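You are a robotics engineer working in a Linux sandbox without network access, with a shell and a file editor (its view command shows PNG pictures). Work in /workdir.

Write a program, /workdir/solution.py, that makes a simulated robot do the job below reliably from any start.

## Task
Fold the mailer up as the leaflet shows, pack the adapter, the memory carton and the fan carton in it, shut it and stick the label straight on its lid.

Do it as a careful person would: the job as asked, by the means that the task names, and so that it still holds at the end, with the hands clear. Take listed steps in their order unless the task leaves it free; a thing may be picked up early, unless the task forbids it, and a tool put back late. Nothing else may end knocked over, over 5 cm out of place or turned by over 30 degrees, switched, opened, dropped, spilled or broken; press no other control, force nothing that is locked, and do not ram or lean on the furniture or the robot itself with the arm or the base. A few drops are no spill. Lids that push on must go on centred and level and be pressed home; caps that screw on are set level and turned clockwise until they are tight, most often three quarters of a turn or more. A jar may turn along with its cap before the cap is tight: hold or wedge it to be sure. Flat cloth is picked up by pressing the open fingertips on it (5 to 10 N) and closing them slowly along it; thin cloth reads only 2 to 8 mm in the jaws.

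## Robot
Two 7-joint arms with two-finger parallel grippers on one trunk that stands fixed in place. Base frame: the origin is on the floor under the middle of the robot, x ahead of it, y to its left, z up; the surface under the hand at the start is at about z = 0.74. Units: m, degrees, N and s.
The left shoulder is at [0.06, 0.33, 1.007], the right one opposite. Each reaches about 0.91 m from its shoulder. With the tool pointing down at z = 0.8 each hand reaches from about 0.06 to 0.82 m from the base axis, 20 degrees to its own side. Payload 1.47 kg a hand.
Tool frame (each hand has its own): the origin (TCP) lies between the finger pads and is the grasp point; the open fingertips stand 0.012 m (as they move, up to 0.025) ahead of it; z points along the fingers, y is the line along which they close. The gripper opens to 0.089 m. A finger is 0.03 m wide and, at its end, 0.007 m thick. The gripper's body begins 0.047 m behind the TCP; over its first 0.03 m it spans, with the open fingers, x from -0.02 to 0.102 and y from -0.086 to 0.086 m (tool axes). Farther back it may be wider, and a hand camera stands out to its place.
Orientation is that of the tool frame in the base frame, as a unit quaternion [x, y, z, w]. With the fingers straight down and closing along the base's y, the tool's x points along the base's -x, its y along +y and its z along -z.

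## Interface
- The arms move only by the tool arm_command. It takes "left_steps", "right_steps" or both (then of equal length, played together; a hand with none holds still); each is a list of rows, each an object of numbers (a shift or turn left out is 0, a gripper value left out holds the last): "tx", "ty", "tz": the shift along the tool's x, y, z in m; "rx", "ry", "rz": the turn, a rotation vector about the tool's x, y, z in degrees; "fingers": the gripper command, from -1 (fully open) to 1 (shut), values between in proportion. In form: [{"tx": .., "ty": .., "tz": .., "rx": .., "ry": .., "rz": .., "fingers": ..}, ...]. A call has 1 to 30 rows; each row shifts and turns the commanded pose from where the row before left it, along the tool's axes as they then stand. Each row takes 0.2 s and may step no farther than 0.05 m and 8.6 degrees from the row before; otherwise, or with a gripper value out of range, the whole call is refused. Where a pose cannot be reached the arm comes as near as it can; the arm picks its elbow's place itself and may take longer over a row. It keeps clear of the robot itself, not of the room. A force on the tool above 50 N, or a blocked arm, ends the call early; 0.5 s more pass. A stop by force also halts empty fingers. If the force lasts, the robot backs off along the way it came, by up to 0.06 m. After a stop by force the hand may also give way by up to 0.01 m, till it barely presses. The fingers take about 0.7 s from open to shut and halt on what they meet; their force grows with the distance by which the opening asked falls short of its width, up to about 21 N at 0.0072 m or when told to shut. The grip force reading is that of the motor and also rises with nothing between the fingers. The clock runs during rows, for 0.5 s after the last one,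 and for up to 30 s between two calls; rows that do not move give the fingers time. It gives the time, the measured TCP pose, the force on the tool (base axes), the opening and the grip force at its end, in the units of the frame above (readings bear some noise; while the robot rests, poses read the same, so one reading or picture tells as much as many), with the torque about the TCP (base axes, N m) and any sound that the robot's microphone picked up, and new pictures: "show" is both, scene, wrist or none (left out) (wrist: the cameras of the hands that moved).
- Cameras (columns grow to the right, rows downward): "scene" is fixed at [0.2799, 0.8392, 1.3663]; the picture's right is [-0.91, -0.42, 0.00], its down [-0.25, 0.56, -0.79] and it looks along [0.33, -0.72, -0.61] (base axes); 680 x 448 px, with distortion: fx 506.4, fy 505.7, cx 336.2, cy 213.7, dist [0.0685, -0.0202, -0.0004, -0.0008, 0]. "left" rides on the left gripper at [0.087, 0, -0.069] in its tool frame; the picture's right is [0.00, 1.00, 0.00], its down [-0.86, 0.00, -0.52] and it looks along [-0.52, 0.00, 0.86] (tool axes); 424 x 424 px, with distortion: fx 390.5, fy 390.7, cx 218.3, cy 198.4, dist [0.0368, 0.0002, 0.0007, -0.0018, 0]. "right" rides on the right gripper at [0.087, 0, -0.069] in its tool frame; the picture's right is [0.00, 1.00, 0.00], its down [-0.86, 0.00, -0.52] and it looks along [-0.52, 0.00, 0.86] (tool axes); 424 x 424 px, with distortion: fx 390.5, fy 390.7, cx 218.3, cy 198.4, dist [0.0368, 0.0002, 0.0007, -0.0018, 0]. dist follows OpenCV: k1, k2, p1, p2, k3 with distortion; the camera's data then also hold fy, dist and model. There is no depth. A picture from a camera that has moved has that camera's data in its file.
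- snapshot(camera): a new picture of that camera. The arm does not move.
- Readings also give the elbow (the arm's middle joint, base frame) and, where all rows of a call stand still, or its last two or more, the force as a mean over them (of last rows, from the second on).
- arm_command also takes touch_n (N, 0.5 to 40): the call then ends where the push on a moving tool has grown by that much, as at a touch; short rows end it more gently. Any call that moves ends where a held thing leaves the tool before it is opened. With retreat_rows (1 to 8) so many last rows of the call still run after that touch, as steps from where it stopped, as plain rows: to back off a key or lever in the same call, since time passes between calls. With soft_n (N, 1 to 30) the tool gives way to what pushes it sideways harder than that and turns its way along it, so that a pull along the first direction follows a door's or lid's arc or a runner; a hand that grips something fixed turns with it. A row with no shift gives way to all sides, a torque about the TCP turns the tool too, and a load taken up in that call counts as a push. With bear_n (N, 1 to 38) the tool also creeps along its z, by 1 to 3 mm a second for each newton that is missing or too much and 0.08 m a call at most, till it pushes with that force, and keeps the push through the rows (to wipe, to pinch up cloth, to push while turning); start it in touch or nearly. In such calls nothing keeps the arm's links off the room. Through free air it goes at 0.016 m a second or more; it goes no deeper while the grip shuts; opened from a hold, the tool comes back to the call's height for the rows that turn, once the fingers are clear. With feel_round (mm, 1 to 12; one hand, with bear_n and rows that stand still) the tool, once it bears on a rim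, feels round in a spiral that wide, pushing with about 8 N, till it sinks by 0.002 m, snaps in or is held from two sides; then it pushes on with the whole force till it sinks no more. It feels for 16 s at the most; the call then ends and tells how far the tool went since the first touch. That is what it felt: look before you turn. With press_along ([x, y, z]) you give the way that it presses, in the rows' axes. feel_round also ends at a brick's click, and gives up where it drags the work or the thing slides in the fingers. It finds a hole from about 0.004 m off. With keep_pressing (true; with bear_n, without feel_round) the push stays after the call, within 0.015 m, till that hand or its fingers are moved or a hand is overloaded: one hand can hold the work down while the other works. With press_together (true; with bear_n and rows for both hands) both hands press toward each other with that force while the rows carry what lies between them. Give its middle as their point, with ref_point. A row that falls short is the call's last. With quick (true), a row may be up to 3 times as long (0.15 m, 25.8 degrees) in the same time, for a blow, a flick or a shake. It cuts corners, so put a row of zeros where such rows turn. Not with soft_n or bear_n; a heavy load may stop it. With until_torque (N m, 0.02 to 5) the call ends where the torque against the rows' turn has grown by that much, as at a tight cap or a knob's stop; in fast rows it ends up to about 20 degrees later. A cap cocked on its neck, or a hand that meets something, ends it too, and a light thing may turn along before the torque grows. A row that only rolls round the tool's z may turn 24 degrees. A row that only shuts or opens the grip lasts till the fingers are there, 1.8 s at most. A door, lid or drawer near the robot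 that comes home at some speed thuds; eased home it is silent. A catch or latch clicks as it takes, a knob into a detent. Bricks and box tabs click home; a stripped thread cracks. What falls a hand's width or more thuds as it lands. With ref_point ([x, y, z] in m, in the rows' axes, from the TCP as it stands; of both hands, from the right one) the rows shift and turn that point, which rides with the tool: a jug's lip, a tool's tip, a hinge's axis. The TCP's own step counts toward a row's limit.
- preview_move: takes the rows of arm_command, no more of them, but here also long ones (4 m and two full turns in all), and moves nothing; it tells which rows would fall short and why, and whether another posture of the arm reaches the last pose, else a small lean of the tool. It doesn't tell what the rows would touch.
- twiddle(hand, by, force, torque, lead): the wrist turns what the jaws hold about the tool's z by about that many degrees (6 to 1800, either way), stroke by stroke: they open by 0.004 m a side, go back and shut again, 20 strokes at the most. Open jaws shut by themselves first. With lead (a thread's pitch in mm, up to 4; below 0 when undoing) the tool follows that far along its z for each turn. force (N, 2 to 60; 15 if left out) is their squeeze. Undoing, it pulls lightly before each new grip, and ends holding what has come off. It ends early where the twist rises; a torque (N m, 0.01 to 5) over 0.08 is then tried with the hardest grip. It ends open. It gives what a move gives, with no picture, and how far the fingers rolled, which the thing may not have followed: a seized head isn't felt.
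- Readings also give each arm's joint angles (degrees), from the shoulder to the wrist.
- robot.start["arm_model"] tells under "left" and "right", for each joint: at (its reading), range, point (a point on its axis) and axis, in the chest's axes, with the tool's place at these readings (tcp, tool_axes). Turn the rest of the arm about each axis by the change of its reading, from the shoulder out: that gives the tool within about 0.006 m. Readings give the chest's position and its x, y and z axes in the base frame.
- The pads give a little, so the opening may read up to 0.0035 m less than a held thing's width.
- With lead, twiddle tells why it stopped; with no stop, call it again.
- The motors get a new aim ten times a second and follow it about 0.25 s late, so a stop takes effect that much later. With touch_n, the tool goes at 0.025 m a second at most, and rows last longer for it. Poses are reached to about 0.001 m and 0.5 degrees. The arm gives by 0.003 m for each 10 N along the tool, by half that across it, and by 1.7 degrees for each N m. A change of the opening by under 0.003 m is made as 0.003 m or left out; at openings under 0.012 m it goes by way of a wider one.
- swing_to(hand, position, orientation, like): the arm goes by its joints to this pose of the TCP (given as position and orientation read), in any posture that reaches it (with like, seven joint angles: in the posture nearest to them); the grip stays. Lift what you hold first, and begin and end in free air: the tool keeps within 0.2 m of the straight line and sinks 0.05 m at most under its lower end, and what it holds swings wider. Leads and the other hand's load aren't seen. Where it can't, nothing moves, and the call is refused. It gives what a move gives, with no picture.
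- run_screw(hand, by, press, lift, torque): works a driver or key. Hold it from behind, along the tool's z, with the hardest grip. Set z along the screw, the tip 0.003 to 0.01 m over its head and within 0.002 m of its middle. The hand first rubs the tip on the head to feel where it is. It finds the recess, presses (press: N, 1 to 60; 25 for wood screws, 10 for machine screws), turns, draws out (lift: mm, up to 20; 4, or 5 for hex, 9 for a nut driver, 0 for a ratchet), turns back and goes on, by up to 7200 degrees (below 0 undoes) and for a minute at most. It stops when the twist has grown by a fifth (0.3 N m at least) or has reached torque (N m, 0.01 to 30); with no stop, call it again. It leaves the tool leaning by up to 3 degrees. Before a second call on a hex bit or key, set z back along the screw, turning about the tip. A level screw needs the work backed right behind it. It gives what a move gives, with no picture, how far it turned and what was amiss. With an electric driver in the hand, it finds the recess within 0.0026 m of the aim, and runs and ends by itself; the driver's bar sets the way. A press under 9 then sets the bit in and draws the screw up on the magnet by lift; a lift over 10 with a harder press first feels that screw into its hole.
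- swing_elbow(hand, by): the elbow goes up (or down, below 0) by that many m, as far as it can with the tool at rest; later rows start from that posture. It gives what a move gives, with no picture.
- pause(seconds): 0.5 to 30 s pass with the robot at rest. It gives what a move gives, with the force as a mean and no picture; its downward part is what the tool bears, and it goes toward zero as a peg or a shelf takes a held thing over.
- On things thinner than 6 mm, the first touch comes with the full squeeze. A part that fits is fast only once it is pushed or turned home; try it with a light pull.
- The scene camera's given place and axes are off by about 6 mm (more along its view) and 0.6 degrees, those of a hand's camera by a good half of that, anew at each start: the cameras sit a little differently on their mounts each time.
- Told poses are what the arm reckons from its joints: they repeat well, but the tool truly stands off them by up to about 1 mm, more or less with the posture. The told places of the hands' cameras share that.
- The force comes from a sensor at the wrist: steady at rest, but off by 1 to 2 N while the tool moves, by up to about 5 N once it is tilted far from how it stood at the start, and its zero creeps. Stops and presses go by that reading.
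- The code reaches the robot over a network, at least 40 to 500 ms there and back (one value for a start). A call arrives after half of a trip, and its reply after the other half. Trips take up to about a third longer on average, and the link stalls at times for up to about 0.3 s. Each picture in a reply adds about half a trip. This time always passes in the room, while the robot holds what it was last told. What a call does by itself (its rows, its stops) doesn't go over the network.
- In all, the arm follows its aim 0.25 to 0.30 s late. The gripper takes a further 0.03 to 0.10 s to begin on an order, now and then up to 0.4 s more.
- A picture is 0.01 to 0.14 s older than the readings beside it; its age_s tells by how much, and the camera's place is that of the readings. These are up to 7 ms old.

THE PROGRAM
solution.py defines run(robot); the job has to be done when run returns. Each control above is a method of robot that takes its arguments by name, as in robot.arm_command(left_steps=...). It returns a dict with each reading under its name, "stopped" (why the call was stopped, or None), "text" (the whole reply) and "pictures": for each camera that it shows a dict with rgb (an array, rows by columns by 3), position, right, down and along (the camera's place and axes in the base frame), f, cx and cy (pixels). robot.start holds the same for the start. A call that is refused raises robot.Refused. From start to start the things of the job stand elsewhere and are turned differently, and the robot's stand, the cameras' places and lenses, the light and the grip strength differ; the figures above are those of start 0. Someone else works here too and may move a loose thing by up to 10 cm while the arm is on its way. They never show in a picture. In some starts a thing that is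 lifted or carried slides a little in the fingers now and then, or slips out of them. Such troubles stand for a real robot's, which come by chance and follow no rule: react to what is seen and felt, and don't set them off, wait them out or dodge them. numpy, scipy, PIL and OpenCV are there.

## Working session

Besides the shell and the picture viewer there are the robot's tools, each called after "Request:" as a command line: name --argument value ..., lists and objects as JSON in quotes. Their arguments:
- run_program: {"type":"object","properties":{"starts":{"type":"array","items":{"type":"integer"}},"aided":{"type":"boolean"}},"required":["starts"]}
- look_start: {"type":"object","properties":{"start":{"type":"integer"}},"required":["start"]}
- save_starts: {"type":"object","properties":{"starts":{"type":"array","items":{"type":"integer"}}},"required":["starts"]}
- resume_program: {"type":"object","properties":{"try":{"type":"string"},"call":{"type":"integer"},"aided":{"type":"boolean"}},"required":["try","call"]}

Start 0 reads:
clock: 0.0
left_position: [0.4146, 0.4302, 1.0503]
left_orientation: [0.001, 1.0, 0.0, 0.0]
left_contact_force: [0.0, 0.0, 0.0]
left_torque: [0.0, 0.0, 0.0]
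left_width: 0.0888
left_grasp_force: 0.1
left_joint angles: [-72.3, -32.6, 43.7, 123.5, 22.1, 81.9, 143.2]
left_elbow: [0.056, 0.1992, 1.274]
right_position: [0.5278, -0.0103, 0.9942]
right_orientation: [0.001, 1.0, 0.0, 0.0]
right_contact_force: [0.0, 0.0, 0.0]
right_torque: [0.0, 0.0, 0.0]
right_width: 0.0888
right_grasp_force: 0.0
right_joint angles: [14.5, 19.4, 24.0, 89.2, -8.1, 73.0, -140.3]
right_elbow: [0.1929, -0.2741, 1.2669]
chest position: [0.0001, -0.0001, 1.0069]
chest axes: [[1.0, -0.0004, 0.0], [0.0004, 1.0, 0.0], [0.0, 0.0, 1.0]]
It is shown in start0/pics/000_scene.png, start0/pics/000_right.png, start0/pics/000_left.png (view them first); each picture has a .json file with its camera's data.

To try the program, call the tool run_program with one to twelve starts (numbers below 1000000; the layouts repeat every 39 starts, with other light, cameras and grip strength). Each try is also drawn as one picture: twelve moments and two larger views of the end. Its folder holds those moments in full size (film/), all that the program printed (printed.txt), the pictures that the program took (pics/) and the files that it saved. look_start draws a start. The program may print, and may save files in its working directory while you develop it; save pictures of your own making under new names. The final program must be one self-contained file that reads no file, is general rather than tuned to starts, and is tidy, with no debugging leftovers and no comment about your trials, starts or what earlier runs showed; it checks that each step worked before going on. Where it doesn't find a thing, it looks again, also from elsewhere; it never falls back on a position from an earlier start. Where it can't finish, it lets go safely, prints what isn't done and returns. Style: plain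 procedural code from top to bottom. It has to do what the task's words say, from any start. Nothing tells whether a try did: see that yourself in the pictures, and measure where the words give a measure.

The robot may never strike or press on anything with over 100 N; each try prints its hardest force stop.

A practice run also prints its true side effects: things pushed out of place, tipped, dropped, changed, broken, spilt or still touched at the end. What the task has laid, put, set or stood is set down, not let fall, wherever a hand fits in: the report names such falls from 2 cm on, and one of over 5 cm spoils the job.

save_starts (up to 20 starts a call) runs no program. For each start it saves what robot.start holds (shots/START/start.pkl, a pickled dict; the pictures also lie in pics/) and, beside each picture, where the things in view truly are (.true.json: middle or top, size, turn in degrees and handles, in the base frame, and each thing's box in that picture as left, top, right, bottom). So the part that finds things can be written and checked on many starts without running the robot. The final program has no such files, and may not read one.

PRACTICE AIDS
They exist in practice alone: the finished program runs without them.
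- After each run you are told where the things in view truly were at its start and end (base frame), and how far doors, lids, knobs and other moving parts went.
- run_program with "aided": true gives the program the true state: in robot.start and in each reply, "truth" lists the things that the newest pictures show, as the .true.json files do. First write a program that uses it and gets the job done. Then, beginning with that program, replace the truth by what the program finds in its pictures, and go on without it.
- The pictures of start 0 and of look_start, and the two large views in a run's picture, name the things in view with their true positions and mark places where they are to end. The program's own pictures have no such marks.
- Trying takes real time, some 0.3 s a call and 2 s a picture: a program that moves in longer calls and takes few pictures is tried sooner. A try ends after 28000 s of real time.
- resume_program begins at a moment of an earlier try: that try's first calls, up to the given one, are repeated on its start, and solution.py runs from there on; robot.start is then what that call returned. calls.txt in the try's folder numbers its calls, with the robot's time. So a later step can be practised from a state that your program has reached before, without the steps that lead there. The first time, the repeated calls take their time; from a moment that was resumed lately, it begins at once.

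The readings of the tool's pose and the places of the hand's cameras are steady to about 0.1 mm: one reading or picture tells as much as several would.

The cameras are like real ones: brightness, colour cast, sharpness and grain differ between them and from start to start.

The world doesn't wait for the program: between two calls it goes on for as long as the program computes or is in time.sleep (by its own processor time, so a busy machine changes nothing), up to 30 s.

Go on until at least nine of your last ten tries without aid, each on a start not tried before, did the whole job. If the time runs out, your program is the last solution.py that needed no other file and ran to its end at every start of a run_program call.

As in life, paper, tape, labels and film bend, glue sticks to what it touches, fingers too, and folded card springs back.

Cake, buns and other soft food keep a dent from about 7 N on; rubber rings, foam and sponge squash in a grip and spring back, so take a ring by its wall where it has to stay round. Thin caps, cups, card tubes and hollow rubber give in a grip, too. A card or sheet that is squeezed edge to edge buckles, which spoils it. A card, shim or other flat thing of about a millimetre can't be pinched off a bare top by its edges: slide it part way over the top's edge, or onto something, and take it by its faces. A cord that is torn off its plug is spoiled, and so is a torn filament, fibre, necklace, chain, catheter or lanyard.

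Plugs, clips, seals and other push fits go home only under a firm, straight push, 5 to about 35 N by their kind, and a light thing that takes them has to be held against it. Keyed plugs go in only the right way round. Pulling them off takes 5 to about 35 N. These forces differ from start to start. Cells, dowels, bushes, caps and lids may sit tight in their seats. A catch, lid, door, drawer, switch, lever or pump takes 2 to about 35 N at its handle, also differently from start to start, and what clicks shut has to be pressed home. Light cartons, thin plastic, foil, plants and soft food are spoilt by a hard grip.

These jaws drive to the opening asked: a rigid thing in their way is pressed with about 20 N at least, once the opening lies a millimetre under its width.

```bash
cd /workdir; ls -laR . | head -60; cat start0/pics/*.json
```

```text
.:
total 16
drwxr-xr-x  4 agent agent 4096 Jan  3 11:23 .
drwxr-xr-x 22 root  root  4096 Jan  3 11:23 ..
drwxr-xr-x  2 agent agent 4096 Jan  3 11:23 pics
drwxr-xr-x  3 agent agent 4096 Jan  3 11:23 start0

./pics:
total 8
drwxr-xr-x 2 agent agent 4096 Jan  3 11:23 .
drwxr-xr-x 4 agent agent 4096 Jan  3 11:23 ..

./start0:
total 12
drwxr-xr-x 3 agent agent 4096 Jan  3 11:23 .
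drwxr-xr-x 4 agent agent 4096 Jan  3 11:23 ..
drwxr-xr-x 2 agent agent 4096 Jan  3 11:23 pics

./start0/pics:
total 964
drwxr-xr-x 2 agent agent   4096 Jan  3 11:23 .
drwxr-xr-x 3 agent agent   4096 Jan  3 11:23 ..
-rw-r--r-- 1 agent agent    271 Jan  1  1970 000_left.json
-rw-r--r-- 1 agent agent 207169 Jan  1  1970 000_left.png
-rw-r--r-- 1 agent agent    274 Jan  1  1970 000_right.json
-rw-r--r-- 1 agent agent 253574 Jan  1  1970 000_right.png
-rw-r--r-- 1 agent agent    279 Jan  1  1970 000_scene.json
-rw-r--r-- 1 agent agent 501277 Jan  1  1970 000_scene.png
{"position": [0.3279, 0.43, 1.1198], "right": [0.0012, 1.0, -0.0003], "down": [0.856, -0.0008, 0.5169], "along": [0.5169, -0.0009, -0.856], "f": 390.5, "cx": 218.3, "cy": 198.4, "fy": 390.7, "dist": [0.0368, 0.0002, 0.0007, -0.0018, 0], "model": "radial", "age_s": 0.032}{"position": [0.442, -0.0104, 1.0637], "right": [0.0012, 1.0, 0.0004], "down": [0.8562, -0.0013, 0.5167], "along": [0.5167, -0.0002, -0.8562], "f": 390.5, "cx": 218.3, "cy": 198.4, "fy": 390.7, "dist": [0.0368, 0.0002, 0.0007, -0.0018, 0], "model": "radial", "age_s": 0.027}{"position": [0.2799, 0.8392, 1.3663], "right": [-0.9095, -0.4158, 0.0], "down": [-0.2543, 0.5563, -0.7911], "along": [0.3289, -0.7195, -0.6117], "f": 506.4, "cx": 336.2, "cy": 213.7, "fy": 505.7, "dist": [0.0685, -0.0202, -0.0004, -0.0008, 0], "model": "radial", "age_s": 0.045}
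```

View /workdir/start0/pics/000_scene.png

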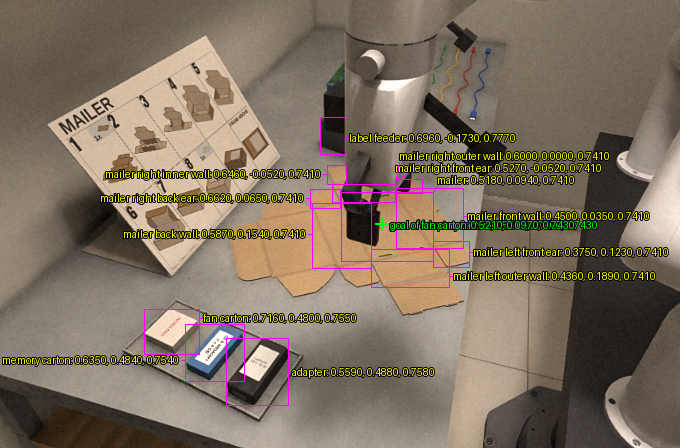

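View /workdir/start0/pics/000_right.png

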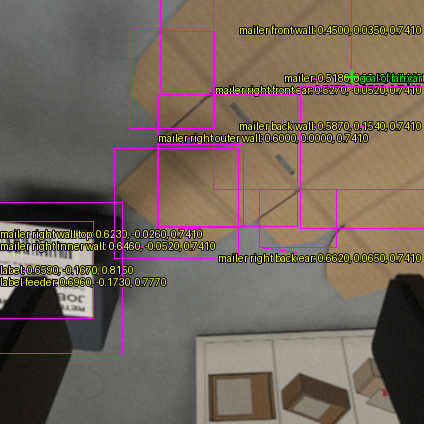

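View /workdir/start0/pics/000_left.png

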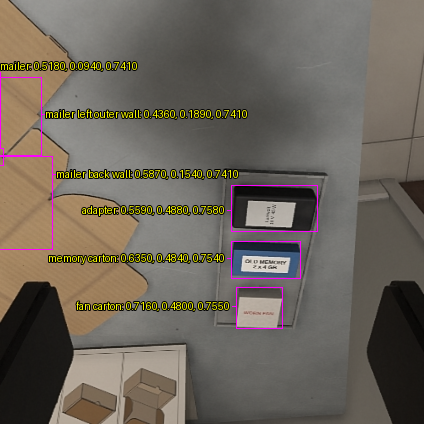

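Request:
save_starts --starts '[0,1,2,3,4,5,6,7,8,9,10,11,12,13,14,15,16,17,18,19]'

```text
shots/0: start.pkl, pics/000_scene.true.json, pics/000_right.true.json, pics/000_left.true.json
shots/1: start.pkl, pics/000_scene.true.json, pics/000_right.true.json, pics/000_left.true.json
shots/2: start.pkl, pics/000_scene.true.json, pics/000_right.true.json, pics/000_left.true.json
shots/3: start.pkl, pics/000_scene.true.json, pics/000_right.true.json, pics/000_left.true.json
shots/4: start.pkl, pics/000_scene.true.json, pics/000_right.true.json, pics/000_left.true.json
shots/5: start.pkl, pics/000_scene.true.json, pics/000_right.true.json, pics/000_left.true.json
shots/6: start.pkl, pics/000_scene.true.json, pics/000_right.true.json, pics/000_left.true.json
shots/7: start.pkl, pics/000_scene.true.json, pics/000_right.true.json, pics/000_left.true.json
shots/8: start.pkl, pics/000_scene.true.json, pics/000_right.true.json, pics/000_left.true.json
shots/9: start.pkl, pics/000_scene.true.json, pics/000_right.true.json, pics/000_left.true.json
shots/10: start.pkl, pics/000_scene.true.json, pics/000_right.true.json, pics/000_left.true.json
shots/11: start.pkl, pics/000_scene.true.json, pics/000_right.true.json, pics/000_left.true.json
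shots/12: start.pkl, pics/000_scene.true.json, pics/000_right.true.json, pics/000_left.true.json
shots/13: start.pkl, pics/000_scene.true.json, pics/000_right.true.json, pics/000_left.true.json
shots/14: start.pkl, pics/000_scene.true.json, pics/000_right.true.json, pics/000_left.true.json
shots/15: start.pkl, pics/000_scene.true.json, pics/000_right.true.json, pics/000_left.true.json
shots/16: start.pkl, pics/000_scene.true.json, pics/000_right.true.json, pics/000_left.true.json
shots/17: start.pkl, pics/000_scene.true.json, pics/000_right.true.json, pics/000_left.true.json
shots/18: start.pkl, pics/000_scene.true.json, pics/000_right.true.json, pics/000_left.true.json
shots/19: start.pkl, pics/000_scene.true.json, pics/000_right.true.json, pics/000_left.true.json
```

```bash
cd /workdir; ls -R shots | head -40; nproc; free -g; python3 -c "import cv2, scipy, numpy; print(cv2.__version__, scipy.__version__, numpy.__version__)"; pip list 2>/dev/null
```

```text
shots:
0
1
10
11
12
13
14
15
16
17
18
19
2
3
4
5
6
7
8
9

shots/0:
pics
start.pkl

shots/0/pics:
000_left.json
000_left.png
000_left.true.json
000_right.json
000_right.png
000_right.true.json
000_scene.json
000_scene.png
000_scene.true.json

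shots/1:
pics
start.pkl
2
               total        used        free      shared  buff/cache   available
Mem:               3           0           3           0           0           3
Swap:              0           0           0
4.12.0 1.16.1 2.3.5
```

Request:
save_starts --starts '[20,21,22,23,24,25,26,27,28,29,30,31,32,33,34,35,36,37,38]'

```text
shots/20: start.pkl, pics/000_scene.true.json, pics/000_right.true.json, pics/000_left.true.json
shots/21: start.pkl, pics/000_scene.true.json, pics/000_right.true.json, pics/000_left.true.json
shots/22: start.pkl, pics/000_scene.true.json, pics/000_right.true.json, pics/000_left.true.json
shots/23: start.pkl, pics/000_scene.true.json, pics/000_right.true.json, pics/000_left.true.json
shots/24: start.pkl, pics/000_scene.true.json, pics/000_right.true.json, pics/000_left.true.json
shots/25: start.pkl, pics/000_scene.true.json, pics/000_right.true.json, pics/000_left.true.json
shots/26: start.pkl, pics/000_scene.true.json, pics/000_right.true.json, pics/000_left.true.json
shots/27: start.pkl, pics/000_scene.true.json, pics/000_right.true.json, pics/000_left.true.json
shots/28: start.pkl, pics/000_scene.true.json, pics/000_right.true.json, pics/000_left.true.json
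shots/29: start.pkl, pics/000_scene.true.json, pics/000_right.true.json, pics/000_left.true.json
shots/30: start.pkl, pics/000_scene.true.json, pics/000_right.true.json, pics/000_left.true.json
shots/31: start.pkl, pics/000_scene.true.json, pics/000_right.true.json, pics/000_left.true.json
shots/32: start.pkl, pics/000_scene.true.json, pics/000_right.true.json, pics/000_left.true.json
shots/33: start.pkl, pics/000_scene.true.json, pics/000_right.true.json, pics/000_left.true.json
shots/34: start.pkl, pics/000_scene.true.json, pics/000_right.true.json, pics/000_left.true.json
shots/35: start.pkl, pics/000_scene.true.json, pics/000_right.true.json, pics/000_left.true.json
shots/36: start.pkl, pics/000_scene.true.json, pics/000_right.true.json, pics/000_left.true.json
shots/37: start.pkl, pics/000_scene.true.json, pics/000_right.true.json, pics/000_left.true.json
shots/38: start.pkl, pics/000_scene.true.json, pics/000_right.true.json, pics/000_left.true.json
```

```bash
cd /workdir; mkdir -p tools v; cat > tools/summ.py <<'E'
import json,pickle,numpy as np
for s in range(39):
    T={}
    for c in ('scene','left','right'):
        for t in json.load(open(f'shots/{s}/pics/000_{c}.true.json'))['things']: T[t['name']]=t
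    st=pickle.load(open(f'shots/{s}/start.pkl','rb'))
    def f(n):
        t=T.get(n)
        if not t: return n+' none'
        return f"{n[:7]} {t['centre']} {t['yaw']:.0f} {[round(x*1000) for x in t['size']]}"
    print(s,f('mailer'),'|',f('label'),'|',f('label feeder'))
    print('    ',f('adapter'),'|',f('memory carton'),'|',f('fan carton'), len(T))
E
python3 tools/summ.py
cat > tools/mont.py <<'E'
import pickle,numpy as np,cv2
for k in range(0,39,6):
    ims=[]
    for s in range(k,k+6):
        if s<39:
            st=pickle.load(open(f'shots/{s}/start.pkl','rb'));im=st['pictures']['scene']['rgb'][...,::-1].copy()
            cv2.putText(im,str(s),(5,25),0,1,(0,255,255),2)
        else: im=np.zeros((448,680,3),np.uint8)
        ims.append(im)
    cv2.imwrite(f'v/m{k}.png',np.vstack([np.hstack(ims[0:2]),np.hstack(ims[2:4]),np.hstack(ims[4:6])]))
E
python3 tools/mont.py
```

```text
0 mailer [0.518, 0.094, 0.741] -49 [186, 118, 3] | label [0.659, -0.167, 0.815] -99 [102, 92, 0] | label f [0.696, -0.173, 0.777] -99 [120, 118, 75]
     adapter [0.559, 0.488, 0.758] 87 [88, 44, 24] | memory  [0.635, 0.484, 0.754] 87 [78, 40, 17] | fan car [0.716, 0.48, 0.755] 87 [54, 54, 18] 16
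1 mailer [0.487, -0.04, 0.741] -63 [186, 118, 3] | label [0.58, -0.322, 0.815] -108 [102, 92, 0] | label f [0.615, -0.334, 0.777] -108 [120, 118, 75]
     adapter [0.724, 0.233, 0.758] -99 [88, 44, 24] | memory  [0.649, 0.245, 0.754] -99 [78, 40, 17] | fan car [0.569, 0.258, 0.755] -99 [54, 54, 18] 16
2 mailer [0.5, -0.113, 0.741] -121 [186, 118, 3] | label [0.513, -0.477, 0.815] -120 [102, 92, 0] | label f [0.545, -0.496, 0.777] -120 [120, 118, 75]
     adapter [0.725, 0.214, 0.758] 1 [88, 44, 24] | memory  [0.726, 0.138, 0.754] 1 [78, 40, 17] | fan car [0.728, 0.057, 0.755] 1 [54, 54, 18] 16
3 mailer [0.541, -0.109, 0.741] -98 [186, 118, 3] | label [0.658, -0.451, 0.815] -110 [102, 92, 0] | label f [0.692, -0.464, 0.777] -110 [120, 118, 75]
     adapter [0.889, 0.161, 0.758] -111 [88, 44, 24] | memory  [0.818, 0.189, 0.754] -111 [78, 40, 17] | fan car [0.743, 0.217, 0.755] -111 [54, 54, 18] 16
4 mailer [0.44, 0.252, 0.741] -107 [186, 118, 3] | label [0.504, -0.14, 0.815] -74 [102, 92, 0] | label feeder none
     adapter [0.477, 0.554, 0.758] -69 [88, 44, 24] | memory  [0.406, 0.528, 0.754] -69 [78, 40, 17] | fan car [0.33, 0.499, 0.755] -69 [54, 54, 18] 16
5 mailer [0.549, 0.051, 0.741] -118 [186, 118, 3] | label [0.666, -0.316, 0.815] -84 [102, 92, 0] | label feeder none
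     adapter [0.714, 0.374, 0.758] -82 [88, 44, 24] | memory  [0.638, 0.364, 0.754] -82 [78, 40, 17] | fan car [0.558, 0.353, 0.755] -82 [54, 54, 18] 16
6 mailer [0.421, 0.153, 0.741] -80 [186, 118, 3] | label [0.695, -0.173, 0.815] -103 [102, 92, 0] | label feeder none
     adapter [0.408, 0.443, 0.758] 98 [88, 44, 24] | memory  [0.483, 0.454, 0.754] 98 [78, 40, 17] | fan car [0.564, 0.465, 0.755] 98 [54, 54, 18] 16
7 mailer [0.584, 0.012, 0.741] -89 [186, 118, 3] | label [0.737, -0.265, 0.815] -72 [102, 92, 0] | label feeder none
     adapter [0.697, 0.35, 0.758] 105 [88, 44, 24] | memory  [0.77, 0.37, 0.754] 105 [78, 40, 17] | fan car [0.848, 0.391, 0.755] 105 [54, 54, 18] 16
8 mailer [0.554, 0.133, 0.741] -71 [186, 118, 3] | label [0.732, -0.087, 0.815] -85 [102, 92, 0] | label feeder none
     adapter [0.607, 0.432, 0.758] -88 [88, 44, 24] | memory  [0.531, 0.429, 0.754] -88 [78, 40, 17] | fan car [0.45, 0.426, 0.755] -88 [54, 54, 18] 16
9 mailer [0.559, 0.122, 0.741] -82 [186, 118, 3] | label [0.691, -0.186, 0.815] -126 [102, 92, 0] | label feeder none
     adapter [0.472, 0.404, 0.758] 93 [88, 44, 24] | memory  [0.548, 0.408, 0.754] 93 [78, 40, 17] | fan car [0.629, 0.411, 0.755] 93 [54, 54, 18] 16
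10 mailer [0.546, -0.138, 0.741] -115 [186, 118, 3] | label [0.613, -0.419, 0.815] -115 [102, 92, 0] | label f [0.646, -0.435, 0.777] -115 [120, 118, 75]
     adapter [0.531, 0.211, 0.758] 90 [88, 44, 24] | memory  [0.607, 0.21, 0.754] 90 [78, 40, 17] | fan car [0.688, 0.21, 0.755] 90 [54, 54, 18] 16
11 mailer [0.48, 0.011, 0.741] -96 [186, 118, 3] | label [0.677, -0.213, 0.815] -123 [102, 92, 0] | label feeder none
     adapter [0.737, 0.413, 0.758] -10 [88, 44, 24] | memory  [0.724, 0.338, 0.754] -10 [78, 40, 17] | fan car [0.71, 0.258, 0.755] -10 [54, 54, 18] 16
12 mailer [0.489, 0.167, 0.741] -54 [186, 118, 3] | label [0.715, -0.04, 0.815] -93 [102, 92, 0] | label feeder none
     adapter [0.631, 0.551, 0.758] -91 [88, 44, 24] | memory  [0.555, 0.553, 0.754] -91 [78, 40, 17] | fan car [0.475, 0.555, 0.755] -91 [54, 54, 18] 16
13 mailer [0.484, 0.035, 0.741] -42 [186, 118, 3] | label [0.647, -0.245, 0.815] -58 [102, 92, 0] | label feeder none
     adapter [0.383, 0.374, 0.758] 113 [88, 44, 24] | memory  [0.453, 0.404, 0.754] 113 [78, 40, 17] | fan car [0.528, 0.435, 0.755] 113 [54, 54, 18] 16
14 mailer [0.601, 0.029, 0.741] -125 [186, 118, 3] | label [0.691, -0.277, 0.815] -89 [102, 92, 0] | label feeder none
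     adapter [0.719, 0.412, 0.758] -75 [88, 44, 24] | memory  [0.646, 0.392, 0.754] -75 [78, 40, 17] | fan car [0.568, 0.371, 0.755] -75 [54, 54, 18] 16
15 mailer [0.393, 0.154, 0.741] -54 [186, 118, 3] | label [0.616, -0.11, 0.815] -68 [102, 92, 0] | label feeder none
     adapter [0.308, 0.461, 0.758] 127 [88, 44, 24] | memory  [0.369, 0.506, 0.754] 127 [78, 40, 17] | fan car [0.434, 0.555, 0.755] 127 [54, 54, 18] 16
16 mailer [0.572, -0.24, 0.741] -107 [186, 118, 3] | label [0.601, -0.535, 0.815] -81 [102, 92, 0] | label feeder none
     adapter [0.826, 0.079, 0.758] -102 [88, 44, 24] | memory  [0.752, 0.095, 0.754] -102 [78, 40, 17] | fan car [0.673, 0.113, 0.755] -102 [54, 54, 18] 16
17 mailer [0.497, 0.292, 0.741] -82 [186, 118, 3] | label [0.735, -0.006, 0.815] -54 [102, 92, 0] | label feeder none
     adapter [0.611, 0.668, 0.758] -67 [88, 44, 24] | memory  [0.541, 0.639, 0.754] -67 [78, 40, 17] | fan car [0.466, 0.607, 0.755] -67 [54, 54, 18] 16
18 mailer [0.553, 0.025, 0.741] -107 [186, 118, 3] | label [0.685, -0.259, 0.815] -108 [102, 92, 0] | label feeder none
     adapter [0.79, 0.366, 0.758] -89 [88, 44, 24] | memory  [0.714, 0.364, 0.754] -89 [78, 40, 17] | fan car [0.633, 0.362, 0.755] -89 [54, 54, 18] 14
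19 mailer [0.535, 0.164, 0.741] -91 [186, 118, 3] | label [0.696, -0.074, 0.815] -76 [102, 92, 0] | label feeder none
     adapter [0.53, 0.531, 0.758] 77 [88, 44, 24] | memory  [0.605, 0.514, 0.754] 77 [78, 40, 17] | fan car [0.684, 0.497, 0.755] 77 [54, 54, 18] 16
20 mailer [0.546, 0.196, 0.741] -60 [186, 118, 3] | label [0.635, -0.223, 0.815] -58 [102, 92, 0] | label f [0.667, -0.204, 0.777] -58 [120, 118, 75]
     adapter [0.583, 0.45, 0.758] 113 [88, 44, 24] | memory  [0.653, 0.48, 0.754] 113 [78, 40, 17] | fan car [0.727, 0.512, 0.755] 113 [54, 54, 18] 16
21 mailer [0.587, 0.136, 0.741] -85 [186, 118, 3] | label [0.714, -0.157, 0.815] -108 [102, 92, 0] | label feeder none
     adapter [0.716, 0.413, 0.758] -101 [88, 44, 24] | memory  [0.641, 0.427, 0.754] -101 [78, 40, 17] | fan car [0.562, 0.442, 0.755] -101 [54, 54, 18] 16
22 mailer [0.452, 0.066, 0.741] -79 [186, 118, 3] | label [0.609, -0.184, 0.815] -89 [102, 92, 0] | label feeder none
     adapter [0.47, 0.455, 0.758] 85 [88, 44, 24] | memory  [0.546, 0.448, 0.754] 85 [78, 40, 17] | fan car [0.627, 0.442, 0.755] 85 [54, 54, 18] 16
23 mailer [0.484, 0.03, 0.741] -81 [186, 118, 3] | label [0.697, -0.238, 0.815] -58 [102, 92, 0] | label feeder none
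     adapter [0.491, 0.343, 0.758] 115 [88, 44, 24] | memory  [0.56, 0.375, 0.754] 115 [78, 40, 17] | fan car [0.634, 0.409, 0.755] 115 [54, 54, 18] 16
24 mailer [0.494, -0.141, 0.741] -111 [186, 118, 3] | label [0.448, -0.503, 0.815] -100 [102, 92, 0] | label f [0.484, -0.51, 0.777] -100 [120, 118, 75]
     adapter [0.443, 0.143, 0.758] 100 [88, 44, 24] | memory  [0.517, 0.157, 0.754] 100 [78, 40, 17] | fan car [0.597, 0.172, 0.755] 100 [54, 54, 18] 16
25 mailer [0.517, 0.106, 0.741] -93 [186, 118, 3] | label [0.719, -0.163, 0.815] -87 [102, 92, 0] | label feeder none
     adapter [0.419, 0.443, 0.758] 92 [88, 44, 24] | memory  [0.495, 0.446, 0.754] 92 [78, 40, 17] | fan car [0.576, 0.449, 0.755] 92 [54, 54, 18] 16
26 mailer [0.474, -0.084, 0.741] -105 [186, 118, 3] | label [0.574, -0.378, 0.815] -82 [102, 92, 0] | label feeder none
     adapter [0.531, 0.288, 0.758] 66 [88, 44, 24] | memory  [0.601, 0.258, 0.754] 66 [78, 40, 17] | fan car [0.675, 0.226, 0.755] 66 [54, 54, 18] 16
27 mailer [0.54, 0.11, 0.741] -89 [186, 118, 3] | label [0.698, -0.144, 0.815] -92 [102, 92, 0] | label feeder none
     adapter [0.715, 0.321, 0.758] 170 [88, 44, 24] | memory  [0.728, 0.396, 0.754] 170 [78, 40, 17] | fan car [0.742, 0.476, 0.755] 170 [54, 54, 18] 16
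28 mailer [0.434, -0.17, 0.741] -115 [186, 118, 3] | label [0.432, -0.432, 0.815] -139 [102, 92, 0] | label f [0.456, -0.46, 0.777] -139 [120, 118, 75]
     adapter [0.666, 0.116, 0.758] -115 [88, 44, 24] | memory  [0.597, 0.148, 0.754] -115 [78, 40, 17] | fan car [0.524, 0.182, 0.755] -115 [54, 54, 18] 16
29 mailer [0.579, -0.112, 0.741] -96 [186, 118, 3] | label [0.667, -0.339, 0.815] -88 [102, 92, 0] | label feeder none
     adapter [0.733, 0.226, 0.758] -108 [88, 44, 24] | memory  [0.661, 0.25, 0.754] -108 [78, 40, 17] | fan car [0.584, 0.275, 0.755] -108 [54, 54, 18] 16
30 mailer [0.554, 0.178, 0.741] -96 [186, 118, 3] | label [0.783, -0.062, 0.815] -77 [102, 92, 0] | label feeder none
     adapter [0.77, 0.422, 0.758] -137 [88, 44, 24] | memory  [0.718, 0.477, 0.754] -137 [78, 40, 17] | fan car [0.662, 0.536, 0.755] -137 [54, 54, 18] 16
31 mailer [0.534, -0.151, 0.741] -101 [186, 118, 3] | label [0.665, -0.487, 0.815] -64 [102, 92, 0] | label feeder none
     adapter [0.592, 0.186, 0.758] 63 [88, 44, 24] | memory  [0.66, 0.151, 0.754] 63 [78, 40, 17] | fan car [0.732, 0.114, 0.755] 63 [54, 54, 18] 16
32 mailer [0.598, 0.13, 0.741] -71 [186, 118, 3] | label [0.697, -0.188, 0.815] -112 [102, 92, 0] | label feeder none
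     adapter [0.558, 0.432, 0.758] 86 [88, 44, 24] | memory  [0.634, 0.427, 0.754] 86 [78, 40, 17] | fan car [0.715, 0.421, 0.755] 86 [54, 54, 18] 16
33 mailer [0.492, -0.051, 0.741] -108 [186, 118, 3] | label [0.578, -0.372, 0.815] -65 [102, 92, 0] | label f [0.612, -0.356, 0.777] -65 [120, 118, 75]
     adapter [0.623, 0.248, 0.758] 114 [88, 44, 24] | memory  [0.692, 0.279, 0.754] 114 [78, 40, 17] | fan car [0.766, 0.312, 0.755] 114 [54, 54, 18] 16
34 mailer [0.454, 0.103, 0.741] -107 [186, 118, 3] | label [0.583, -0.227, 0.815] -120 [102, 92, 0] | label feeder none
     adapter [0.512, 0.465, 0.758] 76 [88, 44, 24] | memory  [0.586, 0.446, 0.754] 76 [78, 40, 17] | fan car [0.664, 0.426, 0.755] 76 [54, 54, 18] 16
35 mailer [0.515, -0.001, 0.741] -88 [186, 118, 3] | label [0.628, -0.253, 0.815] -58 [102, 92, 0] | label f [0.66, -0.234, 0.777] -58 [120, 118, 75]
     adapter [0.61, 0.336, 0.758] -87 [88, 44, 24] | memory  [0.534, 0.332, 0.754] -87 [78, 40, 17] | fan car [0.453, 0.327, 0.755] -87 [54, 54, 18] 16
36 mailer [0.434, -0.022, 0.741] -100 [186, 118, 3] | label [0.622, -0.268, 0.815] -74 [102, 92, 0] | label feeder none
     adapter [0.571, 0.267, 0.758] -91 [88, 44, 24] | memory  [0.495, 0.269, 0.754] -91 [78, 40, 17] | fan car [0.414, 0.27, 0.755] -91 [54, 54, 18] 16
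37 mailer [0.521, -0.075, 0.741] -57 [186, 118, 3] | label [0.671, -0.315, 0.815] -91 [102, 92, 0] | label feeder none
     adapter [0.549, 0.273, 0.758] -97 [88, 44, 24] | memory  [0.474, 0.282, 0.754] -97 [78, 40, 17] | fan car [0.393, 0.293, 0.755] -97 [54, 54, 18] 16
38 mailer [0.506, 0.102, 0.741] -84 [186, 118, 3] | label [0.563, -0.314, 0.815] -62 [102, 92, 0] | label feeder none
     adapter [0.771, 0.321, 0.758] -97 [88, 44, 24] | memory  [0.695, 0.33, 0.754] -97 [78, 40, 17] | fan car [0.615, 0.34, 0.755] -97 [54, 54, 18] 16
```

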